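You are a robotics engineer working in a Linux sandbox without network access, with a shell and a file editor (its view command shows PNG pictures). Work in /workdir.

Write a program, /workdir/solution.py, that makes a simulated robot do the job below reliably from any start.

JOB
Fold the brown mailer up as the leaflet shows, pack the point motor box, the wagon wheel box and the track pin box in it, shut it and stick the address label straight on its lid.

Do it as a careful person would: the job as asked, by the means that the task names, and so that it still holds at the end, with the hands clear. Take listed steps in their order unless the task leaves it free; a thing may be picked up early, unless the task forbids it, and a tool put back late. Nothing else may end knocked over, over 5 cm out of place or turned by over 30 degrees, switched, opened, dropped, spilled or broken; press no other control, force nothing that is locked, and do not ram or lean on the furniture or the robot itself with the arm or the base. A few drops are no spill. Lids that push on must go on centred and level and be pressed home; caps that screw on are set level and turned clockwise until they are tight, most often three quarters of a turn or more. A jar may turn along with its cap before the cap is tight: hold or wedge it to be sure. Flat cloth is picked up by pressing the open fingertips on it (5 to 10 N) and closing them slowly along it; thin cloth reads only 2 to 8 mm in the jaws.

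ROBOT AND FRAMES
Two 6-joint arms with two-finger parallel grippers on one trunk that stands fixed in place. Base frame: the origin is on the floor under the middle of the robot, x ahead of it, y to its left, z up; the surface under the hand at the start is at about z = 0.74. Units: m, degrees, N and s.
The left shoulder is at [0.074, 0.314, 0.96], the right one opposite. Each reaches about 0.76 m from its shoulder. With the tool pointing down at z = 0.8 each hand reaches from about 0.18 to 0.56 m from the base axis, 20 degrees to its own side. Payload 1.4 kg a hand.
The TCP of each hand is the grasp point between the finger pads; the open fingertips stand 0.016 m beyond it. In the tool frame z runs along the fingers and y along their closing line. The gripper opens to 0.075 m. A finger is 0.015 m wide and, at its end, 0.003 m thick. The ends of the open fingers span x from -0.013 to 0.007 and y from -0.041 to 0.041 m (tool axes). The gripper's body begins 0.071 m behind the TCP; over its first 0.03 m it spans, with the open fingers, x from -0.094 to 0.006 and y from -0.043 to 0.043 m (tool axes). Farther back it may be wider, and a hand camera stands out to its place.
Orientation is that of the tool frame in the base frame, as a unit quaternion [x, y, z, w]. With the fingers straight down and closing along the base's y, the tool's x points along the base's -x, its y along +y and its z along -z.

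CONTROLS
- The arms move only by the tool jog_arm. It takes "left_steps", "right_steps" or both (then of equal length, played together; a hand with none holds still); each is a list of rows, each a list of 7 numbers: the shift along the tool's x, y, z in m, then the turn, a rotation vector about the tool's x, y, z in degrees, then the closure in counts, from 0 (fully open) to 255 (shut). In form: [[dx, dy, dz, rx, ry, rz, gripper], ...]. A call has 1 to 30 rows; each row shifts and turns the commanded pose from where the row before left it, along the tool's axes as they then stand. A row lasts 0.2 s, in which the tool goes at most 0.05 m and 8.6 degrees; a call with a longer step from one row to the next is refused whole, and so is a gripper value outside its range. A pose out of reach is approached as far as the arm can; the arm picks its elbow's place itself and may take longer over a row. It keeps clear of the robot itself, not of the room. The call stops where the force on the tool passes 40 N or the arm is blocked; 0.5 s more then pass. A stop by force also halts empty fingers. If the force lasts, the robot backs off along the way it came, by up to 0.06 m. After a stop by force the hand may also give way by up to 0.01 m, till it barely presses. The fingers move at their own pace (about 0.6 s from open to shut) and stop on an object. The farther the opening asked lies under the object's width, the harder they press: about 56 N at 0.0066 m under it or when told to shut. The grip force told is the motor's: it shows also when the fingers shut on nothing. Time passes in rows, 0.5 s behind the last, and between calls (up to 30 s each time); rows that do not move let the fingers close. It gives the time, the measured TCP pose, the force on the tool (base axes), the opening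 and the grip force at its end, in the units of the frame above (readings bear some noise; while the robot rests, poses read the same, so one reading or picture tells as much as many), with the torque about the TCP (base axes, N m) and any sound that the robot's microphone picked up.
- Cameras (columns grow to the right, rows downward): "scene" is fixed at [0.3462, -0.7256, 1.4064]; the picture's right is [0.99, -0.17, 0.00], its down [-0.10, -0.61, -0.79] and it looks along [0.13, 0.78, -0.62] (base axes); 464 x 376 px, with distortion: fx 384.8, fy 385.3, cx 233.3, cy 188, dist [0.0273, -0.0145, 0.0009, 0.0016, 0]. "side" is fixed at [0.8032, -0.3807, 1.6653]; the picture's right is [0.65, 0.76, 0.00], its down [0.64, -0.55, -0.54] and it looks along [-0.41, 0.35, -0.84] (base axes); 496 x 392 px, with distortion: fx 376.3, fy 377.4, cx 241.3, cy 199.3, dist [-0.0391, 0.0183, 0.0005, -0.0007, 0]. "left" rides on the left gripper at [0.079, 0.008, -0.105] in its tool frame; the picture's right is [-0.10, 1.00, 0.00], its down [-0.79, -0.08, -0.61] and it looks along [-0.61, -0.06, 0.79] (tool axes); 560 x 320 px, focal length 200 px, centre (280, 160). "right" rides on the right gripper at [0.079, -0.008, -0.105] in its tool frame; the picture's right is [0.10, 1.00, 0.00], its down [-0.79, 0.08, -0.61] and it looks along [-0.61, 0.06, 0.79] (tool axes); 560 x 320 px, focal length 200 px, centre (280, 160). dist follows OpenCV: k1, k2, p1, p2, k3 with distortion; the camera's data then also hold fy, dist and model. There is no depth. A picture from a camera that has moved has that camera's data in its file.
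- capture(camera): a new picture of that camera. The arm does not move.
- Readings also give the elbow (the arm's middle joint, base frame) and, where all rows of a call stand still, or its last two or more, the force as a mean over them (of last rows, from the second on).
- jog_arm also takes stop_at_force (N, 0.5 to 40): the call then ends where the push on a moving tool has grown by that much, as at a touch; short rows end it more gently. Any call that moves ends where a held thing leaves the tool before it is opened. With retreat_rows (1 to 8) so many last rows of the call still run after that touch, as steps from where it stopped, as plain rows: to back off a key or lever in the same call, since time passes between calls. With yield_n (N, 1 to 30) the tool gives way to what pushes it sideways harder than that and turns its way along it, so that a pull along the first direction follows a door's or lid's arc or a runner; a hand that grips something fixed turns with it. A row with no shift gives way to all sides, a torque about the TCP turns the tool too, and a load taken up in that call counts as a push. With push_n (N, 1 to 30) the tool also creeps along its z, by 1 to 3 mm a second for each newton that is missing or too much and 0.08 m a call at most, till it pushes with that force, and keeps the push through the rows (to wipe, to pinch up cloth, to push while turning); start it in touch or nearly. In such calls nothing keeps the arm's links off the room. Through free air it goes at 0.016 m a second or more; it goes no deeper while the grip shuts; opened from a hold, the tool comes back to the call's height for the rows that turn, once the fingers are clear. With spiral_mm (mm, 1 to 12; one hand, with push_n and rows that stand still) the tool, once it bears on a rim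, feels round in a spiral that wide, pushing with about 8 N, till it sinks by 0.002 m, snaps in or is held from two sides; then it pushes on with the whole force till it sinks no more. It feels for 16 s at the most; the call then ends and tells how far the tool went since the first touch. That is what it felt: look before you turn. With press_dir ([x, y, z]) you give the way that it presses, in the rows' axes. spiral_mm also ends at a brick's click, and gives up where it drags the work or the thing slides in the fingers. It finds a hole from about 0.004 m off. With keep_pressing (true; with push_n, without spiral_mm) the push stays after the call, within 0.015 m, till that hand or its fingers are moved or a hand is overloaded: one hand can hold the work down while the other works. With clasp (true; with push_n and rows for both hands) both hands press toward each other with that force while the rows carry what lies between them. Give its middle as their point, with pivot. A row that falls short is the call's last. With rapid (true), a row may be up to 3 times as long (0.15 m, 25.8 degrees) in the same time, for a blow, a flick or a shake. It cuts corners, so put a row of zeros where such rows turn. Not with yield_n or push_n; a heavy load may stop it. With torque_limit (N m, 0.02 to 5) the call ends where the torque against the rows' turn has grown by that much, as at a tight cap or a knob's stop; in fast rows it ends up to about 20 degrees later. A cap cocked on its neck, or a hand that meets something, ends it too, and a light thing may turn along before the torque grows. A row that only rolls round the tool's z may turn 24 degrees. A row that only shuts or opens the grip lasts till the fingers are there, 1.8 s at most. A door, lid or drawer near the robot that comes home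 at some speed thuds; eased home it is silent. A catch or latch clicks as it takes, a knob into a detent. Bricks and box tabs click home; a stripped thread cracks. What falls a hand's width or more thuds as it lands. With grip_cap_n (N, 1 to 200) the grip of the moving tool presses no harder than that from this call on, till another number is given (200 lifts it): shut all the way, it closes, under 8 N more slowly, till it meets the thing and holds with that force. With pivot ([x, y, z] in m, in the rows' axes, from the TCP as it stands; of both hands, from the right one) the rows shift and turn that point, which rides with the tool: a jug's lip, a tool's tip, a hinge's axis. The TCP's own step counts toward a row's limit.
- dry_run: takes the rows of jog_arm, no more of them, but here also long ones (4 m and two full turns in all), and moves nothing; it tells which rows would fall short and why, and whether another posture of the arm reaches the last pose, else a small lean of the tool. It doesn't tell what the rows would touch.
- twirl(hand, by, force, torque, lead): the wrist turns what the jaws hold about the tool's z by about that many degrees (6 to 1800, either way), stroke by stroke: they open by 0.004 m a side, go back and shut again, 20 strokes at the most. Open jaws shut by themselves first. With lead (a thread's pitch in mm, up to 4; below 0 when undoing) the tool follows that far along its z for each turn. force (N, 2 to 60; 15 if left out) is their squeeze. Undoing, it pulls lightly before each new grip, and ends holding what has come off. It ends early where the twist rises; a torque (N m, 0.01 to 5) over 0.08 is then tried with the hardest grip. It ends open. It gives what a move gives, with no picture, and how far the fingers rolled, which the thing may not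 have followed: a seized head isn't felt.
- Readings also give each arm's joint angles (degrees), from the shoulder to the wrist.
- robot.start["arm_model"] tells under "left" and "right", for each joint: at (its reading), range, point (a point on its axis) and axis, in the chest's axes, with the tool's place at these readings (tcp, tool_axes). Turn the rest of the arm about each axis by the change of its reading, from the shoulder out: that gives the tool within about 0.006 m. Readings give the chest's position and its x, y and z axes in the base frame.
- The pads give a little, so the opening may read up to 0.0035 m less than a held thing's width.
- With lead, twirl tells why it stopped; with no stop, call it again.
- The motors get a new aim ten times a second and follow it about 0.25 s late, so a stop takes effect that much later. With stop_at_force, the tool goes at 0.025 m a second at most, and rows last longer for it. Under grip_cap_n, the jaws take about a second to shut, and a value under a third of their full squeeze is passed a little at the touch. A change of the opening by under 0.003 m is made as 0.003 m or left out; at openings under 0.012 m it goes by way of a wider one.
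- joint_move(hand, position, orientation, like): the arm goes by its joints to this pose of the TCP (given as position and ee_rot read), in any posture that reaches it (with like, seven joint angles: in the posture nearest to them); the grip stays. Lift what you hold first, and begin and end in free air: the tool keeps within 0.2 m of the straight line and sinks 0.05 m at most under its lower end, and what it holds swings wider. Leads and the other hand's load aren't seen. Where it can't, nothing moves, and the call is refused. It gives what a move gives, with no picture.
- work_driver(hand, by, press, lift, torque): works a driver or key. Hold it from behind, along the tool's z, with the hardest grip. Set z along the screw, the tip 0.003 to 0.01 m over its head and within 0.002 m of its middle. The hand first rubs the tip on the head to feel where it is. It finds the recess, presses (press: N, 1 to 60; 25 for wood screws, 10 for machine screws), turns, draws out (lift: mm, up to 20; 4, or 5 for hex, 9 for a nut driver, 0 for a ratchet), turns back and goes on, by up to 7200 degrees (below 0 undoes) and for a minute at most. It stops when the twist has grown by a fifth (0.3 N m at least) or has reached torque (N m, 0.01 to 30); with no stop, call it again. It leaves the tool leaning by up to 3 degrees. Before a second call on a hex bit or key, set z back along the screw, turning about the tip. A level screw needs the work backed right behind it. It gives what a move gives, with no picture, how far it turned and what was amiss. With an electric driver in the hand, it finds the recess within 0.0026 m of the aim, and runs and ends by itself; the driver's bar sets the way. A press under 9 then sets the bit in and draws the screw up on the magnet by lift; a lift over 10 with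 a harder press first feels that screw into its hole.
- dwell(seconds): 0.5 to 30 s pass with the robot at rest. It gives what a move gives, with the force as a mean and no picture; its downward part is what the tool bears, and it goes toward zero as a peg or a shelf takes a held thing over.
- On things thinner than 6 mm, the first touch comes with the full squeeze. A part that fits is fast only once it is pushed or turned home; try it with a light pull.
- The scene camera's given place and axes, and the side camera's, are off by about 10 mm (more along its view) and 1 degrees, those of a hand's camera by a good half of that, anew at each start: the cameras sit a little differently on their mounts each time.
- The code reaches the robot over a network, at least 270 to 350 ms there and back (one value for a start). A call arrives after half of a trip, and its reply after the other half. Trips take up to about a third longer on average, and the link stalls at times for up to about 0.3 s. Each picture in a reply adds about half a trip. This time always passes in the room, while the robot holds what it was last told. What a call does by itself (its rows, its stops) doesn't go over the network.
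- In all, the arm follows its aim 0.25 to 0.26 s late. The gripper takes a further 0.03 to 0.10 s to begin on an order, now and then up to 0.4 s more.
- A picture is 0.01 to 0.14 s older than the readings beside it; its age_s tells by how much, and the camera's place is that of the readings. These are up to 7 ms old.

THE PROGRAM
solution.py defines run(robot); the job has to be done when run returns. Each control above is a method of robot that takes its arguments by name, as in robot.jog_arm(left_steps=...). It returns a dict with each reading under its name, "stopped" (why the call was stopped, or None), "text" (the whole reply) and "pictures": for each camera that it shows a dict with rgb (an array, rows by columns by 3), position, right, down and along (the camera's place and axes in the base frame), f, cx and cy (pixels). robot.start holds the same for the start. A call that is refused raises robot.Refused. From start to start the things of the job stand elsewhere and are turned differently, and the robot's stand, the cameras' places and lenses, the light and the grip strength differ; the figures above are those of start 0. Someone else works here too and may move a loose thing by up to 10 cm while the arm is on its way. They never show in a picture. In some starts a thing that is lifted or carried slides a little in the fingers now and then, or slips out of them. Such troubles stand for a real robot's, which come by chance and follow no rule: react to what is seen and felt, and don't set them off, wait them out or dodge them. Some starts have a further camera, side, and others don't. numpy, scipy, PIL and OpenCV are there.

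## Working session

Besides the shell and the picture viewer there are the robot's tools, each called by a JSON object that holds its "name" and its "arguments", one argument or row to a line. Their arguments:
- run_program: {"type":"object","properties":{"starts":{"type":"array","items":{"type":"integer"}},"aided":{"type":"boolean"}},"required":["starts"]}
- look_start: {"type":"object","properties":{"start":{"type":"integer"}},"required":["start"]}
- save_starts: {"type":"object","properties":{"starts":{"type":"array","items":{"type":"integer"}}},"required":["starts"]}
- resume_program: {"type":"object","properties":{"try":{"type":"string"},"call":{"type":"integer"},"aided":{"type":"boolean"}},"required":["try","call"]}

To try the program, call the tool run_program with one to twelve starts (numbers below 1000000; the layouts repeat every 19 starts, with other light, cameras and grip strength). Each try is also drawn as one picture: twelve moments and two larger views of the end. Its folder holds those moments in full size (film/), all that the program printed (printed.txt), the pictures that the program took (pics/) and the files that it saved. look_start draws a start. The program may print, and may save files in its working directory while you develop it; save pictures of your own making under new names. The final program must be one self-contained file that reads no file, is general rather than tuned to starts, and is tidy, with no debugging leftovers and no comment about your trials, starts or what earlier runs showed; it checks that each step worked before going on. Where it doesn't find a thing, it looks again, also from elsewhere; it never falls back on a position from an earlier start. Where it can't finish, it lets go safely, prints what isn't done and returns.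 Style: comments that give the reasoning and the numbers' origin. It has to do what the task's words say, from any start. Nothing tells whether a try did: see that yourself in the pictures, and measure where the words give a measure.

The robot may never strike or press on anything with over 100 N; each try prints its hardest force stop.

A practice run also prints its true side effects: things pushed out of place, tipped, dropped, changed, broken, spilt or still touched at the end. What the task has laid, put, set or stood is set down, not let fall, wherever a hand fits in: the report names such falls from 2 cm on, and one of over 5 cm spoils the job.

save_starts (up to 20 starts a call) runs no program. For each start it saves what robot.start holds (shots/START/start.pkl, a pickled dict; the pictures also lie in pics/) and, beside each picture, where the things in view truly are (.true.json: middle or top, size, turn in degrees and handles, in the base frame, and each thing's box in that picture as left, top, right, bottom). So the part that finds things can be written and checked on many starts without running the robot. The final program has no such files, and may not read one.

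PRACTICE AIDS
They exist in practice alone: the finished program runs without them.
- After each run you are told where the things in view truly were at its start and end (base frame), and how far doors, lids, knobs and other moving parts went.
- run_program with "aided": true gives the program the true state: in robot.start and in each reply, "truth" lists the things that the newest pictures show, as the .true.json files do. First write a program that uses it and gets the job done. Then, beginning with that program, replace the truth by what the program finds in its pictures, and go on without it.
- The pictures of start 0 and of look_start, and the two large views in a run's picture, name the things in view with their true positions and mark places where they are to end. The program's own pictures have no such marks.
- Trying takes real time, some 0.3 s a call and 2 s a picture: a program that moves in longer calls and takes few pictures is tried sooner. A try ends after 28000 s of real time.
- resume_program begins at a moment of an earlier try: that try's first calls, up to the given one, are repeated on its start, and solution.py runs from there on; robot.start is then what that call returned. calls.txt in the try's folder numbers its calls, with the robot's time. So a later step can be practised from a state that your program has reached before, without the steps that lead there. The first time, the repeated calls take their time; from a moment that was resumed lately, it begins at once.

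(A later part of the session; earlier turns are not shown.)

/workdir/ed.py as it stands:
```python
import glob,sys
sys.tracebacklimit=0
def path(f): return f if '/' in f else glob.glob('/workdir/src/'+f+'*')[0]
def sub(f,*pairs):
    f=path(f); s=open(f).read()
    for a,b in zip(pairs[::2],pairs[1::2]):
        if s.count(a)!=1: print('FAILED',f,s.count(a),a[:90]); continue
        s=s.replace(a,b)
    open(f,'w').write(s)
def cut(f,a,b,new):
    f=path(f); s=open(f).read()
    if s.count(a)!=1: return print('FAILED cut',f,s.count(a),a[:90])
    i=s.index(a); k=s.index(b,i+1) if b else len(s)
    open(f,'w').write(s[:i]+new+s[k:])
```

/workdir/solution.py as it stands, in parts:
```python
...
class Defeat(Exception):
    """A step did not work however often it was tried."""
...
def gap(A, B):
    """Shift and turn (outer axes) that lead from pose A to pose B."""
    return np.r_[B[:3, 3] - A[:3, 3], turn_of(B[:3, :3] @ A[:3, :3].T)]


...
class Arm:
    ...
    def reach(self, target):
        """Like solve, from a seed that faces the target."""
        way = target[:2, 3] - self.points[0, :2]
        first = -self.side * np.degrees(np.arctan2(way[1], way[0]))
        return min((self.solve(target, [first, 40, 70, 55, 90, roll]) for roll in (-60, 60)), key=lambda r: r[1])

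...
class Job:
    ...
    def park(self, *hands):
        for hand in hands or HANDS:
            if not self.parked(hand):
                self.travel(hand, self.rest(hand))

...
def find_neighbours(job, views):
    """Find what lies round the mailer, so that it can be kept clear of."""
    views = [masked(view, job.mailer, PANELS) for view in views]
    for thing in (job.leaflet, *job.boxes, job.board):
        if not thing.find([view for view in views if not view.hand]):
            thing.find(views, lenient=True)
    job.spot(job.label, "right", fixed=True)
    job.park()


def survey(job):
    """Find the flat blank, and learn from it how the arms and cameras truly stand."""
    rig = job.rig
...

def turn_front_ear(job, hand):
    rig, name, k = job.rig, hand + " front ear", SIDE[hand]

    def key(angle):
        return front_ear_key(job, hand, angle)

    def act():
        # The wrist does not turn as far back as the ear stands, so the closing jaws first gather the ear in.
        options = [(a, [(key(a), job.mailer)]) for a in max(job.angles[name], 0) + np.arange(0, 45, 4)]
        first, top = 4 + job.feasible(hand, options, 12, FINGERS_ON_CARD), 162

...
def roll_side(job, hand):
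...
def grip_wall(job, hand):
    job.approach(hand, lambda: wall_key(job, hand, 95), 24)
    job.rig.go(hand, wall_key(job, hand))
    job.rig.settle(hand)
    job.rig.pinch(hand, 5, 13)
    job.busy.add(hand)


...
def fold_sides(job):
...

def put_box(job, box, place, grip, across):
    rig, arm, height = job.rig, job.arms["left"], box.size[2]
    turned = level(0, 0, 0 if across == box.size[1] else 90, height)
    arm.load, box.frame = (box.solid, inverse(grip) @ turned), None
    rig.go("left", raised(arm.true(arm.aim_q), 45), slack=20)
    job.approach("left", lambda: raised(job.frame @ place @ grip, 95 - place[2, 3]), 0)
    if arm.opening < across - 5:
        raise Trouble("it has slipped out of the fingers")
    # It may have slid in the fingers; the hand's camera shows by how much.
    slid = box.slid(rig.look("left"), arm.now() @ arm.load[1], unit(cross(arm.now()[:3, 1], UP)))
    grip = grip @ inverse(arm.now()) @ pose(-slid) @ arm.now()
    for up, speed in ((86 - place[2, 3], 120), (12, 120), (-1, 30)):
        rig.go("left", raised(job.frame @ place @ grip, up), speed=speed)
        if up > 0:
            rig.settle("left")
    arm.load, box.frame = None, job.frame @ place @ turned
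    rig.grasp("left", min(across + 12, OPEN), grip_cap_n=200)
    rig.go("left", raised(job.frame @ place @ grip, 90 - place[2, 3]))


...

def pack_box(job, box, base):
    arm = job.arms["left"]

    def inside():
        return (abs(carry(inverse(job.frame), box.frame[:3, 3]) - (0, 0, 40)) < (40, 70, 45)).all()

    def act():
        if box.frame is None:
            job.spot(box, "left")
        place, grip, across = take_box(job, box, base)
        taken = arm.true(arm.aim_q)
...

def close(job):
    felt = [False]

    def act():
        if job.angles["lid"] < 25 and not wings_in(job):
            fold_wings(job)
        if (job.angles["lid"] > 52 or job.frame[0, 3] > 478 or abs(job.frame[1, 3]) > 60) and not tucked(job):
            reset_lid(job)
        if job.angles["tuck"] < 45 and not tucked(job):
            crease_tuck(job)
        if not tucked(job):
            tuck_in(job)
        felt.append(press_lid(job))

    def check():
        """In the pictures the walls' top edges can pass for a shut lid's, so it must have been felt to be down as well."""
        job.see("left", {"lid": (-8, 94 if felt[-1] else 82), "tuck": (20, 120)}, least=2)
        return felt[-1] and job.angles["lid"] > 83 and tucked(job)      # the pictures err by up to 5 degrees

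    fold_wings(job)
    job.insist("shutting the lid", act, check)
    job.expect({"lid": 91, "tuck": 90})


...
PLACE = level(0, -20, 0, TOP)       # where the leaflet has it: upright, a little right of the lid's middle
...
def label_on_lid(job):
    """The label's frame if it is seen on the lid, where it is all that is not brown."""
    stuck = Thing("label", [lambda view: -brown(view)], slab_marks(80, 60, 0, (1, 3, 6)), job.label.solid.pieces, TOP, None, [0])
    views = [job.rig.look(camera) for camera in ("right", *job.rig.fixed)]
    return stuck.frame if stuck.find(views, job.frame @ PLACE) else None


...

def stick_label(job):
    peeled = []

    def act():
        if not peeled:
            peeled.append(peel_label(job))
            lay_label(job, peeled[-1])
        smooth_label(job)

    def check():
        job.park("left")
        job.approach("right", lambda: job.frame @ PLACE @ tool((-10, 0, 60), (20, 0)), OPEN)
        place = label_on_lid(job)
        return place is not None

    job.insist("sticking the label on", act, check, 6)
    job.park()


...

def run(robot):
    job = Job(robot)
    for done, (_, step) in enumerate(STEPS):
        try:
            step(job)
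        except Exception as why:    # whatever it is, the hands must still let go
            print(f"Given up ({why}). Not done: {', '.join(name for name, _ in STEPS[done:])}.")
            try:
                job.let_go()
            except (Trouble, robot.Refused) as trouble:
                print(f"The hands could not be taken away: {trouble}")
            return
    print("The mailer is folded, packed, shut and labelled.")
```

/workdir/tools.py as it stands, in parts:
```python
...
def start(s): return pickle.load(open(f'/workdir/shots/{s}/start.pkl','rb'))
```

```bash
cd /workdir && cat src/h_sides.py src/c_mailer.py
```

```text
# ---------------------------------------------------------------- the double side walls

def side_angles(hand, outer, roll):
    """A side wall with its outer leaf at `outer`, and its two upper creases bent by `roll` in all."""
    return {hand + " outer": outer, hand + " top": roll / 2, hand + " inner": roll / 2}


def on_leaf(hand, angles, x, r, z=0.0):
    """A point of a side wall's inner leaf, r from its crease and z over its underside, in the mailer's frame."""
    return carry(unfold(angles)[hand + " inner"], (x, SIDE[hand] * (HALF_Y + WALL + STRIP + r), z))


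def scoop_key(hand, point, depth=0.0):
    """The hand, 30 mm open and leaning outward, with its outer pad so deep under a point of the mailer's frame."""
    k = SIDE[hand]
    return fork(point, -32 * k, 0, 0, TIP + (0, 15 * k, -depth))


def lift_side(job, hand, x=-15):
    """Scoop the inner leaf up, pinch it and stand the whole wall up once, so that a finger will get behind it.

    The other hand heels the mailer over meanwhile, which lifts the leaf's edge some 35 mm off the table.
    """
    rig, k, holder = job.rig, SIDE[hand], job.arms[other_hand(hand)]
    edge, upright = on_leaf(hand, job.angles, x, INNER), holder.true(holder.aim_q)
    heel = np.interp(edge[2], (0, 35), (6.5, 0))

    def beside(out, up=0):
        return job.frame @ scoop_key(hand, (x, edge[1] + k * out, max(edge[2] - 10, 8) + up))

    def scooped(outer, roll, depth):
        return job.frame @ scoop_key(hand, on_leaf(hand, side_angles(hand, outer, roll), x, INNER), depth)

    def held(outer, roll, pitch=24):
        point = on_leaf(hand, side_angles(hand, outer, roll), x, INNER - 20, CARD / 2)
        return job.frame @ fork(point, -k * (90 - outer - roll), pitch)

    job.approach(hand, lambda: beside(12, 8), 30)
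    rig.go(holder.name, about(carry(job.frame, (0, -k * HALF_Y, 0)), job.frame[:3, 0], k * heel) @ upright, speed=40, slack=15)
    rig.go(hand, beside(6), beside(-7), *([scooped(5, 16, 12)] if edge[2] < 30 else []), speed=50)
    rig.go(holder.name, upright, speed=40, slack=15)
    rig.go(hand, scooped(8, 34, 14), held(10, 48, 0), speed=50)
    rig.pinch(hand, 0.8, 6)
    rig.go(hand, held(20, 42, 5), held(40, 30, 12), held(60, 24), held(75, 20), held(90, 16), speed=70, slack=30, may_stop=True)
    rig.go(hand, held(75, 18), held(60, 20), held(48, 22), speed=80)
    job.expect(side_angles(hand, 42, 21))
    job.release(hand, 25, 35)
    job.see(hand, {hand + " outer": (0, 60), hand + " top": (0, 30)}, least=2)


# The inner fingertip's way as it rolls a side wall in: the outer leaf's angle, the roll, the hand's
# lean outward, and how far from its crease the inner leaf is pushed.
ROLL = ((27, 14, 48, 30), (45, 20, 50, 26), (65, 22, 50, 26), (85, 25, 50, 30), (90, 30, 50, 45), (90, 35, 48, 58),
        (90, 55, 38, 62), (90, 75, 26, 64), (90, 95, 16, 65), (90, 115, 12, 66), (90, 135, 8, 66), (90, 150, 4, 66),
        (90, 165, 0, 64), (90, 173, 0, 61), (90, 180, 0, 59))


def roll_key(hand, outer, roll, lean, r):
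    """Pose and opening; toward the end the outer finger backs the outer leaf, so that the jaws' forces cancel."""
    k = SIDE[hand]
    point = on_leaf(hand, side_angles(hand, outer, roll), -13, r, -1 if roll > 60 else -3)
    opening = min(OPEN, (95.5 - k * point[1]) / cosd(lean)) if roll > 80 else np.interp(outer, (27, 65), (45, OPEN))
    return fork(point, -k * lean, 25, 0, TIP - (0, k * opening / 2, 0)), opening


def sprung_key(hand, outer, pitch=25):
    """For a wall that has sprung half open: the outer finger lies along the outer leaf, the inner one reaches over the other."""
    k = SIDE[hand]
    point = carry(unfold({hand + " outer": outer})[hand + " outer"], (-13, k * (HALF_Y + 64), -1))
    return fork(point, -k * (90 - outer), pitch, 0, TIP + (0, 32 * k, 0)), 64


def roll_side(job, hand):
    rig, outer = job.rig, job.angles[hand + " outer"]

    def key(way, out=0):
        return job.frame @ pose((0, SIDE[hand] * out, 0)) @ way[0], way[1]

    # How a sprung wall's bend is shared between its creases is not known, so the fingertip keeps off the leaf's edge.
    sprung = job.angles[hand + " top"] > 38
    ways = [roll_key(hand, *step, min(r, 59) if sprung else r) for *step, r in ROLL]
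    if sprung:
        options = [(p, [(withdrawn(key(sprung_key(hand, outer - 8, p), 6)[0], 25), job.mailer)]) for p in (25, 20, 15, 10)]
        pitch = job.feasible(hand, options, 64, FINGERS_ON_CARD, 4, 0)
        ways[:9] = [sprung_key(hand, a, p) for a, p in np.linspace((outer - 8, pitch), (90, 25), 5)]
        job.approach(hand, lambda: withdrawn(key(ways[0], 6)[0], 25), ways[0][1])
    else:
        job.approach(hand, lambda: key(ways[0], 25)[0], ways[0][1])
    rig.go(hand, *map(key, ways[:-5]), speed=60)
    job.expect(side_angles(hand, 90, 115))
    rig.go(hand, *map(key, ways[-5:-3]), speed=50)
    rig.go(hand, *map(key, ways[-3:]), speed=20)
    rig.grasp(hand, 7, may_stop=True)
    job.expect(side_angles(hand, 90, 180))
    rig.grasp(hand, 16, may_stop=True)


def wall_key(job, hand, z=40, x=-13, pitch=25, on=TIP):
    """Astride a finished side wall."""
    return job.frame @ fork((x, SIDE[hand] * 89.9, z), 0, pitch, 0, on)


def grip_wall(job, hand):
    job.approach(hand, lambda: wall_key(job, hand, 95), 24)
    job.rig.go(hand, wall_key(job, hand))
    job.rig.settle(hand)
    job.rig.pinch(hand, 5, 13)
    job.busy.add(hand)


def leave_wall(job, hand):
    job.rig.grasp(hand, 20, may_stop=True)
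    job.rig.go(hand, wall_key(job, hand, 100), slack=20)
    job.busy.discard(hand)


def move_tray(job, goal):
    grip_wall(job, "left")
    carry_along(job, "left", lambda: wall_key(job, "left"), goal)
    leave_wall(job, "left")


UPRIGHT = 88.6      # beyond 91.5 degrees the back wall's edge is in a side wall's way, and below 85 its ear's


def hold_back_up(job):
    """The right hand holds the back wall upright by its ear."""
    goal = side_station(job, "left", -10)
    astray, flat = goal is not job.frame, on_leaf("left", job.angles, 0, 0)[2] < 12
    # With its ears in, the blank tips back unless the left hand holds it: by the flat side wall, or by the front wall.
    if astray or not flat:
        grip = take_front(job, "left", goal, 45, (40,))
        if astray:
            carry_along(job, "left", lambda: job.frame @ grip, goal)
    elif "left" not in job.busy:
        job.hold("left", [(0, 130), (-15, 150)], 10, [ear_key(job, job.angles["back"], 0), ear_key(job, 90, 49)], [{}, {"back": 90}])
    key, angle = stroke(job, UPRIGHT + 1.3, (110, 28), (49, 46, 52, 55, 43))

    def splay():
        """The mailer will swing by up to 8 degrees about the ear's crease, which brings the wrists too close; so this one swings ahead."""
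        job.rig.go("right", about(carry(job.frame, (HALF_X, -EAR_Y, 0)), UP, 6) @ raised(key(angle), -1), speed=30, slack=15)

    splay()
    (job.release if job.arms["left"].opening > 0.8 else job.lift)("left")
    for _ in range(3):
        job.see(ranges={"back": (70, 97)}, least=2, doubt=0.8)
        if abs(job.angles["back"] - UPRIGHT) < 1.2:
            break
        angle += np.clip(UPRIGHT - job.angles["back"], -8, 8)
        splay()
    if abs(job.angles["back"] - UPRIGHT) > 3:
        raise Trouble("the back wall does not stand upright")


def seat_wall(job, hand, home):
    """Press a side wall down with the palm until `home` says that its tabs are in the floor; that takes 20 to 30 N.

    Only a hard squeeze brings the inner leaf over its slots, and only a light one lets it slide down; so the two take turns.
    """
    rig, arm = job.rig, job.arms[hand]

    def key(z):
        return wall_key(job, hand, z, 22, 40, TIP + (3, 0, 16))

    rig.go(hand, key(16), speed=50)
    rig.settle(hand, 3)
    rig.grasp(hand, 0, grip_cap_n=8)
    rig.go(hand, key(4), speed=30)
    rig.bear(hand, 12)
    for force, squeeze in ((0, 35), (22, 12), (22, 5), (30, 45), (30, 12), (33, 4), (33, 0)):
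        for _ in range(6):
            if not home() and np.linalg.norm(arm.force) < force:
                rig.go(hand, raised(arm.true(arm.aim_q), -1.2), speed=25, slack=15, may_stop=True)
        if squeeze and not home():
            rig.grasp(hand, 0, grip_cap_n=squeeze, may_stop=True)
    job.expect(side_angles(hand, 90, 180))
    rig.go(hand, (key(12), 12), (key(14), 24), may_stop=True, grip_cap_n=200)
    rig.go(hand, (key(25), 30), key(90), may_stop=True)


def fold_side(job, hand, steady):
    """Roll a side wall in over the ears; `steady` has the other hand take its hold."""
    rig, (outer, top, _) = job.rig, side_angles(hand, 0, 0)
    heard, presses, mishaps = rig.clicks, [], []

    def home():
        return rig.clicks >= heard + 2      # each of the two tabs clicks

    def sunk():
        """Whether the back wall has slipped in the right hand, so that the side wall would miss its ear."""
        if hand == "left":
            job.see(ranges={"back": (40, 97), **({outer: (20, 70)} if 38 < job.angles[top] < 70 else {})}, least=2)
        return hand == "left" and job.angles["back"] < UPRIGHT - 7

    def work():
        if job.angles[outer] < 28:
            lift_side(job, hand)
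        if job.angles[outer] > 84:
            job.approach(hand, lambda: wall_key(job, hand, 95), 24)
        elif job.angles[outer] >= 28:
            if sunk():
                raise Trouble("the back wall has sunk")
            if hand == "left" and presses == [False]:       # the back wall may lean in more than it seems to
                crease, holder = carry(job.frame, (HALF_X, 0, 0)), job.arms["right"]
                rig.go("right", about(crease, job.frame[:3, 1], 2) @ holder.true(holder.aim_q), speed=30, slack=15)
            roll_side(job, hand)
        if job.angles[outer] > 84:
            seat_wall(job, hand, home)
            presses.append(home())

    def act():
        if other_hand(hand) not in job.busy:
            steady()
        try:
            work()
        except Trouble as trouble:      # the other hand's hold is worth keeping
            mishaps.append(trouble)
            job.let_go(hand)
            if len(mishaps) % 3 == 0 or sunk():
                raise
            print(f"rolling the {hand} side wall in: {trouble}")

    def check():
        """A wall whose tabs have missed their slots springs half open; one that stays through three presses counts as home."""
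        held, rolled = "right" in job.busy or hand == "right" or home(), job.angles[top] > 50
        if not held and job.angles["back"] > 50:
            job.expect({"back": 39})
        if rolled and not home():
            job.expect(side_angles(hand, 52, 112))
        job.see(hand, {**({} if held else {"back": (28, 94)}), **({outer: (36, 94)} if rolled else {outer: (0, 70), top: (0, 60)})}, least=2)
        if job.angles[outer] > 84:
            job.expect(side_angles(hand, 90, 180))
        return job.angles[outer] > 84 and (home() or len(presses) > 2)

    job.insist(f"rolling the {hand} side wall in", act, check, 7)


def side_station(job, hand, y):
    """Close to the robot, where a hand can lean outward, and with room beside the wall for it."""
    k = SIDE[hand]
    hands = [(scoop_key(hand, (-15, 256 * k, 8)), 30), (pose((0, 25 * k, 0)) @ roll_key(hand, *ROLL[0])[0], 45)]
    return job.station((365, y, 0), (14, 40, 5), [{"back": 90}], hands)


def fold_sides(job):
    def hold_left():
        grip_wall(job, "left")
        if "right" in job.busy:
            job.release("right")
        job.park("right")
        carry_along(job, "left", lambda: wall_key(job, "left"), side_station(job, "right", 10))

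    fold_side(job, "left", lambda: hold_back_up(job))
    B_MARK(job, "left")
    fold_side(job, "right", hold_left)
    if "left" in job.busy:
        leave_wall(job, "left")
    B_MARK(job, "tray")


# ---------------------------------------------------------------- the mailer

# The mailer's frame lies on the table under the middle of its floor: x runs from the front wall
# to the lid, y to the left. The blank's measures are taken from pictures of it lying flat.
CARD = 3.0
HALF_X, HALF_Y = 56.5, 93.3         # the floor, crease to crease
WALL = 73.2                         # height of a wall, crease to crease
EAR_Y, LID_Y, LID = 90.0, 82.0, 110.0
TOP = 76.0                          # height of the shut lid's upper face
STRIP, INNER = 6.8, 71.0            # the top and the inner leaf of a side wall


def mirrored(half):
    return half + [(x, -y) for x, y in half[::-1]]


def blank():
    """Panels as name: (parent, point on the crease, crease axis, convex outline), parents first.

    Floor and back wall share a crease that always lies on the table, so both count their angle from the table.
    """
    mid, back, top = CARD / 2, HALF_X + WALL, HALF_Y + WALL
    panels = {"floor": (None, (HALF_X, 0, 0), (0, 1, 0), mirrored([(-HALF_X, HALF_Y), (HALF_X, HALF_Y)])),
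              "front": ("floor", (-HALF_X, 0, mid), (0, 1, 0), mirrored([(-129.1, EAR_Y), (-HALF_X, EAR_Y)])),
              "back": (None, (HALF_X, 0, mid), (0, -1, 0), mirrored([(HALF_X, EAR_Y), (back, EAR_Y)])),
              "lid": ("back", (back, 0, mid), (0, -1, 0), mirrored([(back, LID_Y), (back + LID, LID_Y)])),
              "tuck": ("lid", (back + LID, 0, mid), (0, -1, 0),
                       mirrored([(back + LID, 77.4), (290, 77.4), (302.6, 72.3), (307.9, 59.5)]))}
    ear = [(60.5, EAR_Y), (60.5, 142.1), (111.5, 142.1), (126.3, 118), (127.3, EAR_Y)]
    wing = [(133, LID_Y), (138, 100), (151, 121.5), (165, 134.5), (181, 146), (211, 146), (234, LID_Y)]
    for hand, s in SIDE.items():
        for name, parent, y, outline in (
                ("front ear", "front", EAR_Y, [(-x, y) for x, y in ear]),
                ("back ear", "back", EAR_Y, ear),
                ("outer", "floor", HALF_Y, [(-58, HALF_Y), (-58, top), (58, top), (58, HALF_Y)]),
                ("top", hand + " outer", top, [(-53, top), (-53, top + STRIP), (53, top + STRIP), (53, top)]),
                ("inner", hand + " top", top + STRIP, [(-52.7, top + STRIP), (-51.8, top + STRIP + INNER),
                                                       (51.8, top + STRIP + INNER), (52.7, top + STRIP)]),
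                ("wing", "lid", LID_Y, wing)):
            panels[f"{hand} {name}"] = (parent, (0, s * y, mid), (s, 0, 0), [(a, s * b) for a, b in outline])
    # Outlines run anticlockwise, so that an edge's outward normal lies to its right.
    return {n: (p, np.array(c, float), a,
                cv2.convexHull(np.array(o, np.float32))[:, 0].astype(float)) for n, (p, c, a, o) in panels.items()}


PANELS = blank()
CREASES = list(PANELS)
SLABS = {n: Solid([np.array([(*p, z) for p in panel[3] for z in (0, CARD)])]) for n, panel in PANELS.items()}


def unfold(angles):
    """Pose of every panel in the mailer's frame, from a dict of crease angles (flat where none is given)."""
    poses = {}
    for name, (parent, point, axis, _) in PANELS.items():
        poses[name] = poses.get(parent, np.eye(4)) @ about(point, axis, angles.get(name, 0.0))
    return poses
```

```bash
cd /workdir && grep -h "    label" runs/11[45]_start*/log.txt | cut -c1-100 | head -30; awk 'length>134 {print FILENAME":"FNR": "$0}' src/*.py | grep -v B_LOG; python3 - <<'E'
import ast
t=ast.parse(open('/workdir/solution.py').read())
print([n.name for n in t.body if isinstance(n,(ast.FunctionDef,ast.ClassDef)) and not ast.get_docstring(n) and n.end_lineno-n.lineno>4])
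print([c.name+'.'+n.name for c in t.body if isinstance(c,ast.ClassDef) for n in c.body if isinstance(n,ast.FunctionDef) and not ast.get_docstring(n) and n.end_lineno-n.lineno>4])
E
```

```text
    label 0 [ 0.  -6.4  0.   0.  -0.   1.3]
    label 0 [ 2.1 -3.2  0.   0.  -0.  -0.6]
    label 0 [ 4.1 -3.8  0.   0.  -0.  -1.5]
    label 0 [3.6 0.2 0.  0.  0.  0.2]
    label 0 [ 0.2  0.4  0.   0.  -0.   0.9]
    label 0 [-0.2  0.8  0.   0.  -0.  -0.6]
    label 0 [-2.4 -0.8  0.   0.  -0.   1.1]
    label 0 [-4.3  0.8  0.   0.  -0.   2.2]
    label 0 [-4.1 -1.5  0.   0.  -0.   0.8]
    label 0 [ 2.1 -4.9  0.   0.   0.   1.9]
    label 0 [ 3.6 -4.1  0.   0.   0.   0. ]
    label 0 [-5.2 -4.9  0.   0.  -0.  -0.7]
    label 0 [ 5.4  0.9  0.   0.  -0.   0.2]
    label 0 False
    label 0 False
    label 0 [ 2.4 -3.6  0.   0.  -0.   1.1]
    label 0 [-2.6 -1.1  0.   0.  -0.   2.4]
    label 0 [-1.3  0.4  0.  -0.  -0.   0.7]
    label 0 [ 5.8 -6.   0.   0.  -0.   1.1]
    label 0 [-1.5 -2.1  0.   0.  -0.   0.6]
    label 0 [ 0.6  1.9  0.   0.  -0.   0.6]
    label 0 [-2.4 -2.1  0.   0.  -0.   0.9]
    label 0 [-3.4  0.4  0.   0.  -0.   0.7]
    label 0 [-0.6 -2.1  0.   0.   0.  -2.1]
src/b_arm.py:270:                                       int(round(255 * (1 - np.clip(opening / OPEN, 0, 1))))] for step, (_, opening) in zip(steps, path)]
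src/d2_things.py:103:         score = np.concatenate([[]] + [self.agreement(views, images, places[i:i + 3000], few)[0] for i in range(0, len(places), 3000)])
src/d2_things.py:135:             places = [best(level(*places[0]) @ level(x, y, yaw, 0) for x, y in ((0, 0), (0, 14), (0, -14), (0, 28), (0, -28), (28, 0), (-28, 0)))
src/d2_things.py:141:         self.quality = (score + 0.6 * self.least * support) / max(support, 0.05 * abs(self.rough[:, 6:]).sum()) * min(in_sight / 0.55, 1)
src/d2_things.py:161:     return Thing(name, [colour, pale], template[across > -0.42], [block((-length / 2, length / 2), (-width / 2, width / 2), (-height, 0))],
src/d2_things.py:173:              box("wagon wheel box", (75, 45, 16), lambda v: ramp(np.minimum.reduce([-0.32 - v.blue - v.red, 0.45 - v.red, v.light + 1]), 0.2)),
src/d2_things.py:185:                   slab_marks(118, 120, FEEDER, (14,), 43).reshape(16, 7, 7)[np.arange(16) % 4 > 0, 1::2].reshape(-1, 7) * (1, 1, 1, 1, 1, 1, -1)]
src/d2_things.py:189:     board = Thing("board", [lambda v: ramp(np.maximum(v.red - v.blue - 0.15, -0.15 - v.red), 0.1)], slab_marks(110, 240, BOARD, (3, 10)),
src/d2_things.py:190:                   [block((-55, 55), (-120, 120), (-BOARD, 0))], TABLE + BOARD, (200, 780, 130, 600), range(0, 180, 10), (110, 240, BOARD))
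src/d2_things.py:197:                     [np.r_[block((0, 165), (-212, 212), [0]), block([155], (-212, 212), [268])]], TABLE, (540, 950, -250, 250), range(-30, 31, 6))
src/d2_things.py:205:     return Thing("mailer", [brown], marks(points, UP, 1), SLABS["floor"].pieces, TABLE, (180, 600, -250, 250), range(-45, 46, 5), (1, 1, 1))
src/d_see.py:63:         """These panels' rim points in sight: index, place, pixel, steps out and along, the cut's width, and the way to card behind."""
src/f_job.py:67:             if fit.met > 70 and fit.share > 0.6 and not lid_down() and all(fit.doubt[c] < doubt and n > 10 for c, n in fit.leads.items()):
src/f_job.py:83:         self.mailer = Mailer(fit.frame, {**self.angles, **{c: fit.angles[c] for name in fit.leads for c in alike(name, 0)}, "floor": 0})
src/f_job.py:126:                 ways = (route(arm, goal, opening, self.world(), Posture(self.arms[other]), guard, keep) for keep in (18, 9)[:1 + stays])
src/f_job.py:155:             self.rests[hand] = min((tool((x, k * y, 950), (20 * cosd(facing), -20 * k * sind(facing)), -facing * k) for x, y, facing in
src/f_job.py:156:                                     ((320, 370, 65), (270, 470, 50), (200, 540, 30), (440, 400, 70))), key=lambda T: round(8 * hidden(T)))
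src/f_job.py:183:         """The least room, up to enough, that a hand has at these (pose, mailer); it counts against them if they are barely in reach."""
src/f_job.py:190:             worst = min(worst, enough - miss - farther / 3 + 0.5, *(v for n, v in room.items() if not n.startswith(("fingers table", *ignore))))
src/f_job.py:272:                     return sum(min(self.room(hand, arm.solve(pose(t * way) @ here, arm.q)[0], arm.grip).values()) for t in (0.3, 0.6, 1))
src/f_job.py:274:                 ways = [45 * unit(a * UP - b * here[:3, 2] + (c, 0, 0)) for a, b, c in ((0.3, 1, 0), (1, 1, 0), (1, 0, 0), (1, 0, 0.7))]
src/g_tray.py:210:         options = [(p, [(withdrawn(ear_key(job, angle, p, at), d), job.mailer.folded({"back": angle})) for d in (0, 10)]) for p in choices]
src/g_tray.py:240:             job.hold("left", [(-30, 125), (-30, 60), (0, 140)], 10, [ear_key(job, a, a - 40) for a in (30, 60, 90)], [{}, {"back": 97}])
src/g_tray.py:315:     keys = [unfold(job.angles)["front"] @ astride((-HALF_X - 48, y * k, CARD / 2), (cosd(p), -k * sind(p), 0), (0, k, 0)) for p in pitches]
src/g_tray.py:316:     key = job.feasible(hand, [(T, [(withdrawn(m.frame @ T, d), m) for m in ends for d in (0, 45)]) for T in keys], 48, FINGERS_ON_CARD)
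src/h_sides.py:142:         """The mailer will swing by up to 8 degrees about the ear's crease, which brings the wrists too close; so this one swings ahead."""
src/h_sides.py:232:         job.see(hand, {**({} if held else {"back": (28, 94)}), **({outer: (36, 94)} if rolled else {outer: (0, 70), top: (0, 60)})}, least=2)
src/j_close.py:28:         return wing_key(job, hand, max(job.angles["lid"], 2) if lid is None else lid, job.angles[hand + " wing"] if wing is None else wing)
src/j_close.py:207:         rig.go("left", *((pose(lead) @ T, w) for T, w in (vee_key(job, *step, min(r, most), off) for step in way)), speed=50, slack=15)
['turn_front_ear', 'roll_side', 'grip_wall', 'fold_sides', 'put_box', 'pack_box', 'close', 'stick_label', 'run']
['Solid.__init__', 'View.__init__', 'View.pixels', 'View.sample', 'Arm.__init__', 'Rig.__init__', 'Rig.note', 'Rig.look', 'Posture.__init__', 'Job.__init__', 'Job.lift']
```

```bash
cd /workdir && cat > e1.py <<'E'
from ed import *
sub('k_label','''def stick_label(job):
    peeled = []
''','''def stick_label(job):
    """The label can be peeled and laid only once; the pictures tell its turn on the lid to about 2 degrees."""
    peeled, places = [], []
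''','''        place = label_on_lid(job)
        B_LOG("    label", 0, place is not None and gap(job.frame @ PLACE, place))
        return place is not None
''','''        places.append(label_on_lid(job))
        B_LOG("    label", 0, places[-1] is not None and gap(job.frame @ PLACE, places[-1]))
        return places[-1] is not None
''','''    job.park()
    B_MARK(job, "stuck")''','''    job.park()
    B_MARK(job, "stuck")
    askew = abs(gap(job.frame, places[-1])[5])
    if askew > 6:
        raise Defeat(f"the label sticks {askew:.0f} degrees askew")''')
sub('g_tray','''def turn_front_ear(job, hand):
''','''def turn_front_ear(job, hand):
    """Bend a front ear to 162 degrees, of which it keeps 90."""
''')
sub('h_sides','''def roll_side(job, hand):
''','''def roll_side(job, hand):
    """Stand the outer leaf up and curl the inner one over the ears, from where they rest or have sprung back to."""
''','''def grip_wall(job, hand):
''','''def grip_wall(job, hand):
    """Pinch a finished side wall, which is three layers of 3 mm card."""
''','''def fold_sides(job):
''','''def fold_sides(job):
    """The left wall first: once its tabs are home it keeps both ends up, and is a handle while the right one is rolled in."""
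''','''"""The mailer will swing by up to 8 degrees about the ear's crease, which brings the wrists too close; so this one swings ahead."""''',
'''"""The mailer will swing by up to 8 degrees about the ear's crease; this wrist swings ahead, to keep off the other."""''')
sub('i_pack','''def put_box(job, box, place, grip, across):
''','''def put_box(job, box, place, grip, across):
    """Carry the held box over the walls and set it down; it is let go only when it stands."""
''','''def pack_box(job, box, base):
''','''def pack_box(job, box, base):
    """Lay a box in at the height `base`; if it drops on the way, it is looked for and taken again."""
''')
sub('j_close','''def close(job):
''','''def close(job):
    """Wings in, flap creased, flap tucked, lid pressed; after a mishap it goes on from the state that the pictures show."""
''')
sub('l_run','''def run(robot):
''','''def run(robot):
    """The steps in the leaflet's order."""
''')
sub('f_job','''"""The least room, up to enough, that a hand has at these (pose, mailer); it counts against them if they are barely in reach."""''',
'''"""The least room, up to enough, that a hand has at these (pose, mailer); being barely in reach counts against them."""''')
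E
python3 e1.py; ./build; cp solution.py v/pre_wrap.py
cat > wrap.py <<'E'
import glob,io,tokenize,ast,re
L=124
def once(src,skip):
    lines=src.split('\n'); stack=[]; cand={}
    prev=None
    for t in tokenize.generate_tokens(io.StringIO(src).readline):
        if t.type in (tokenize.NL,tokenize.NEWLINE,tokenize.COMMENT): prev=None; continue
        if stack and prev and prev.end[0]==t.start[0] and t.start[1]>prev.end[1]:
            kind=None
            if prev.string==',': kind=0
            if t.string in('for',): kind=-0.5
            if t.string in('if','else','and','or'): kind=0.2
            if t.string in('+',): kind=0.6
            if prev.string==',' and stack[-1][3]: kind=None
            if kind is not None: cand.setdefault(t.start[0],[]).append((len(stack)+kind,t.start[1],prev.end[1],stack[-1]))
        if t.type==tokenize.OP and t.string in '([{': stack.append([t.start[0],t.start[1],t.string,False])
        elif t.type==tokenize.OP and t.string in ')]}': stack.pop()
        elif stack and t.string in('for','lambda'): stack[-1][3]=True
        elif stack and t.string in('in',':'): stack[-1][3]=False
        prev=t
    for i,l in enumerate(lines,1):
        if len(l)<=L or re.search(r'\bB_(LOG|MARK)\(|\.dbg\b',l) or l in skip: continue
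        ok=[]
        for d,c,e,(r,col,_,_) in cand.get(i,[]):
            rest=' '*(col+1)+l[c:]
            if e<=L and len(rest)<=L and e>col+12 and len(l)-c>6: ok.append((d,-c,e,rest))
        # a bracket that is still open at the line's end carries alignment below: only safe if opened left of the break
        tail_open=lambda c: sum(l[c:].count(x) for x in '([{')>sum(l[c:].count(x) for x in ')]}')
        ok=[o for o in ok if not tail_open(-o[1])]
        if not ok: skip.add(l); continue
        d,c,e,rest=min(ok)
        lines[i-1:i]=[l[:e],rest]
        return '\n'.join(lines)
for f in sorted(glob.glob('/workdir/src/*.py')):
    s=o=open(f).read(); skip=set()
    while (n:=once(s,skip)): s=n
    assert ast.dump(ast.parse(s))==ast.dump(ast.parse(o))
    open(f,'w').write(s)
    for l in skip: print(f.split('/')[-1],len(l),l.strip())
E
cp -r src v/src_118pre; python3 wrap.py; ./build; diff v/pre_wrap.py solution.py | grep '^>' | cut -c3- | head -120
```

```text
2976 lines
b_arm.py 127 """Before a long move through free air, where the reading is near the command: a bias holds only where it was found."""
b_arm.py 133 """Lowest and highest joint readings. The elbow keeps 3 mm of reach in hand; the wrist needs a command beyond its reading."""
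d2_things.py 137 self.quality = (score + 0.6 * self.least * support) / max(support, 0.05 * abs(self.rough[:, 6:]).sum()) * min(in_sight / 0.55, 1)
d2_things.py 125 """For places (x, y, yaw, z): how much more speaks for each than for a chance likeness, and how much was in sight."""
d_see.py 126 scores += 4 * np.exp(-((angles - mailer.angles[name]) / 8) ** 2)       # where little is seen, the expected angle wins
d_see.py 135 """These panels' rim points in sight: index, place, pixel, steps out and along, the cut's width, and the way to card behind."""
f_job.py 127 """The least room, up to enough, that a hand has at these (pose, mailer); being barely in reach counts against them."""
f_job.py 125 """Fit the mailer anew, taking one camera after another until its place and the angles with these ranges are certain.
f_job.py 134 """A frame near the nominal (x, y, yaw) at which the mailer's shapes and these hand poses (in its frame) clear its neighbours.
g_tray.py 126 """Get a finger under a flap that stands off the table, and bend it over to `top`; the other hand holds the blank down."""
h_sides.py 126 """The mailer will swing by up to 8 degrees about the ear's crease; this wrist swings ahead, to keep off the other."""
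h_sides.py 129 """For a wall that has sprung half open: the outer finger lies along the outer leaf, the inner one reaches over the other."""
h_sides.py 127 """A wall whose tabs have missed their slots springs half open; one that stays through three presses counts as home."""
h_sides.py 125 Only a hard squeeze brings the inner leaf over its slots, and only a light one lets it slide down; so the two take turns.
h_sides.py 126 """The left wall first: once its tabs are home it keeps both ends up, and is a handle while the right one is rolled in."""
j_close.py 131 """The hand hides much of the lid and a wing hides the flap, so the fingertips' places count for more than the pictures."""
j_close.py 128 """Far enough out for the hands to lie level beside the lid, and near enough to reach behind it with the elbow well bent."""
j_close.py 131 """The flap's friction holds the lid wherever it is left, so its front edge is pressed onto the walls; says if it got there."""
j_close.py 126 # The wrist's middle joint goes no lower than 2 degrees and loses 5 on the way, so it starts at 9 however the mailer lies.
j_close.py 125 The command leads the hand by some 12 mm, mostly for the joints' friction; `push` is the share of that which is kept.
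3039 lines
        return np.maximum(self.limits[:, 0] + 1.5, [-180, -90, elbow, -90, 0, -180]), self.limits[:, 1] - (1.5, 1.5, 1.5, 5,
                                                                                                           1.5, 1.5)
        for a, b, radius in ((at[0], at[1], 55), (at[1], at[2], 50), (at[2], at[3], 62), (at[3], at[4], 48),
                             (at[4], wrist, 48)):
                                      int(round(255 * (1 - np.clip(opening / OPEN, 0, 1))))]
                                     for step, (_, opening) in zip(steps, path)]
            count = int(np.ceil(max(np.linalg.norm(d[:3]) / min(speed, 200), np.linalg.norm(d[3:]) / spin,
                                    0.01) * 5 - 0.01))
        X, facing = (np.stack([c * x - s * y, s * x + c * y, z + 0 * c], -1)
                     for x, y, z in (template.T[:3], template.T[3:6]))
        score = np.concatenate([[]] + [self.agreement(views, images, places[i:i + 3000], few)[0]
                                       for i in range(0, len(places), 3000)])
        places = np.vstack([np.c_[held[:2, 3] + shifts[:, :2], [yaw_of(held) + yaw] * len(shifts),
                                  held[2, 3] + shifts[:, 2]]
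            tries = [self.climb(views, images, self.rough, np.r_[T[:2, 3], yaw_of(T), T[2, 3]], (6, 6, 6, 0), 2)
                     for T in frames]
            places = [best(level(*places[0]) @ level(x, y, yaw, 0)
                           for x, y in ((0, 0), (0, 14), (0, -14), (0, 28), (0, -28), (28, 0), (-28, 0)))
        place = max((self.climb(views, images, self.template, place, (3, 3, 3, rise), 5) for place in places),
                    key=lambda t: t[0])[1]
    stripes = [block(np.linspace(-0.4, 0.4, 7) * length, np.multiply(across, width), [0])
               for across in ((-0.35, 0.03), (0.16, 0.42))]
    return Thing(name, [colour, pale], template[across > -0.42],
                 [block((-length / 2, length / 2), (-width / 2, width / 2), (-height, 0))],
             box("wagon wheel box", (75, 45, 16),
                 lambda v: ramp(np.minimum.reduce([-0.32 - v.blue - v.red, 0.45 - v.red, v.light + 1]), 0.2)),
    label = np.r_[label, feeder[(feeder[:, 0] > 0) | (feeder[:, 2] < -9)],
                  marks(block((55, 75), (-40, -20, 0, 20, 40), [0]), UP, -3)]
                  slab_marks(118, 120, FEEDER, (14,), 43).reshape(16, 7, 7)[np.arange(16) % 4 > 0,
                                                                            1::2].reshape(-1, 7) * (1, 1, 1, 1, 1, 1, -1)]
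    board = Thing("board", [lambda v: ramp(np.maximum(v.red - v.blue - 0.15, -0.15 - v.red), 0.1)],
                  slab_marks(110, 240, BOARD, (3, 10)),
                  [block((-55, 55), (-120, 120), (-BOARD, 0))], TABLE + BOARD, (200, 780, 130, 600), range(0, 180, 10),
                  (110, 240, BOARD))
    pictures = np.r_[block((140, 225), (-153, -52, 52, 153), [0]), block([55], (-85, 102), [0]),
                     block([55], (-145, 80), [0])]
                    [np.r_[block((0, 165), (-212, 212), [0]), block([155], (-212, 212), [268])]], TABLE,
                    (540, 950, -250, 250), range(-30, 31, 6))
    return Thing("mailer", [brown], marks(points, UP, 1), SLABS["floor"].pieces, TABLE, (180, 600, -250, 250),
                 range(-45, 46, 5), (1, 1, 1))
        local = [np.einsum("nij,nj->ni", np.linalg.inv(panels)[RIM_PANEL[f[0]]], np.c_[f[1], np.ones(len(f[1]))])
                 for f in found]
    cv2.polylines(view.hidden, np.round(np.stack([uv - 2.5 * along, uv + 2.5 * along], 1)[beyond > 6]).astype(np.int32),
                  False, 1, 2)
        angles = np.arange(ranges[name][0], ranges[name][1] + 0.1,
                           1 if panels.sum() > 3 or np.ptp(ranges[name]) < 30 else 2)
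            out.append(scale @ gap(arm.true(view.q, e, weight) @ view.rest @ arm.mount(e),
                                   frame @ level(*x[48:], 0) @ seen))
        for arm, q, e in zip(rig.arms.values(), working,
                             (x[:24], x[24:48])):     # the fingertips lie only some mm from their reading
    margin = np.array([{"stand": guard, "other arm": keep / 2 + guard}.get(n, keep)
                       for n in Posture(arm).room(things, other)])
        return (room(q) >= np.min([margin] + [np.minimum(r, r / 2) - 2 + 0.5 * far(q, end) for end, r in ends],
                                  axis=0)).all()
        return all(fits(stops[i] + (stops[k] - stops[i]) * n / count)
                   for n in sorted(range(1, count), key=lambda n: -(n & -n)))
            if fit.met > 70 and fit.share > 0.6 and not lid_down() and all(fit.doubt[c] < doubt and n > 10
                                                                           for c, n in fit.leads.items()):
                    moved = max((fit_mailer(views, Mailer(frame, shape.angles), (12, 12, 0, 0, 0, 5),
                                            only=~moved_by(ranges))
        self.mailer = Mailer(fit.frame, {**self.angles, **{c: fit.angles[c] for name in fit.leads for c in alike(name, 0)},
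                                         "floor": 0})
                ways = (route(arm, goal, opening, self.world(), Posture(self.arms[other]), guard, keep)
                        for keep in (18, 9)[:1 + stays])
            self.rests[hand] = min((tool((x, k * y, 950), (20 * cosd(facing), -20 * k * sind(facing)), -facing * k)
                                    for x, y, facing in
                                    ((320, 370, 65), (270, 470, 50), (200, 540, 30), (440, 400, 70))),
                                   key=lambda T: round(8 * hidden(T)))
            worst = min(worst, enough - miss - farther / 3 + 0.5,
                        *(v for n, v in room.items() if not n.startswith(("fingers table", *ignore))))
        under = ["fingers table"] + ["fingers " + n
                                     for n, T in unfold({**self.angles, **shapes[0]}).items() if abs(T[2, 2]) > 0.999]
                    return sum(min(self.room(hand, arm.solve(pose(t * way) @ here, arm.q)[0], arm.grip).values())
                               for t in (0.3, 0.6, 1))
                ways = [45 * unit(a * UP - b * here[:3, 2] + (c, 0, 0))
                        for a, b, c in ((0.3, 1, 0), (1, 1, 0), (1, 0, 0), (1, 0, 0.7))]
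    rig.go(hand, flap.key(r + 6, 0.5, 6, pitch, outer + edge), flap.key(r - 1.5, 0.5, 6, pitch, outer + edge), speed=20,
           on=outer)
        options = [(p, [(withdrawn(ear_key(job, angle, p, at), d), job.mailer.folded({"back": angle})) for d in (0, 10)])
                   for p in choices]
    first = pitch(start, [p for p in firsts if job.arms["right"].reach(withdrawn(ear_key(job, start, p, at), 35))[1] < 9]
                  or firsts)
            job.hold("left", [(-30, 125), (-30, 60), (0, 140)], 10, [ear_key(job, a, a - 40) for a in (30, 60, 90)],
                     [{}, {"back": 97}])
    keys = [unfold(job.angles)["front"] @ astride((-HALF_X - 48, y * k, CARD / 2), (cosd(p), -k * sind(p), 0), (0, k, 0))
            for p in pitches]
    key = job.feasible(hand, [(T, [(withdrawn(m.frame @ T, d), m) for m in ends for d in (0, 45)]) for T in keys], 48,
                       FINGERS_ON_CARD)
        stand_up(job, ear_flap(job, hand), 90, 82, spots=[(90, -k * 45), (40, -k * 50), (30, -k * 125)], opening=50,
                 force=2)
    rig.go(holder.name, about(carry(job.frame, (0, -k * HALF_Y, 0)), job.frame[:3, 0], k * heel) @ upright, speed=40,
           slack=15)
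    rig.go(hand, held(20, 42, 5), held(40, 30, 12), held(60, 24), held(75, 20), held(90, 16), speed=70, slack=30,
           may_stop=True)
        job.hold("left", [(0, 130), (-15, 150)], 10, [ear_key(job, job.angles["back"], 0), ear_key(job, 90, 49)],
                 [{}, {"back": 90}])
        job.rig.go("right", about(carry(job.frame, (HALF_X, -EAR_Y, 0)), UP, 6) @ raised(key(angle), -1), speed=30,
                   slack=15)
        job.see(hand, {**({} if held else {"back": (28, 94)}),
                       **({outer: (36, 94)} if rolled else {outer: (0, 70), top: (0, 60)})}, least=2)
        return max(((job.rating("left", [(job.frame @ raised(place @ grip, up), job.mailer) for up in (0, 90 - base)],
                                across + 12,
            yield room, level(0, 0, yaw + skew,
                              -height) @ grip, place, grip, across, min(across + 22 + abs(skew) // 3, OPEN)
                rated.append((min(room, job.rating("left", keys, rest[-1], ("fingers board", "fingers " + box.name), 6)),
                              key, *rest))
        return min((box.frame @ level(0, 0, yaw, 0) @ key for yaw in (0, 180)),
                   key=lambda T: np.linalg.norm(gap(target, T)))
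    if not box.find([rig.look("left")], before, rise=2,
                    rough=False) or box.quality < 0.55:     # moved, or only in the hand's shade
    return panel @ astride((LID_X + 62, k * (LID_Y + 43), CARD / 2), (-cosd(33), -k * sind(33), 0),
                           (-sind(33), k * cosd(33), 0))
        return wing_key(job, hand, max(job.angles["lid"], 2) if lid is None else lid,
                        job.angles[hand + " wing"] if wing is None else wing)
        ends = [(max(job.angles["lid"], 2), lid)] + [(job.angles[name], job.angles[name] if wing is None else wing)
                                                     for name in WINGS]
    T = job.mailer.folded({"lid": lid, "tuck": tuck}).panel("tuck") @ astride((TUCK_X + 44, 62, CARD / 2), (0, -1, 0),
                                                                              (1, 0, 0))
        fit = job.see("left", {"lid": (lid - 3, max(lid + 16, 84)), "tuck": (min(tuck - 50, 25), tuck + 10)}, least=3,
                      doubt=3)
```

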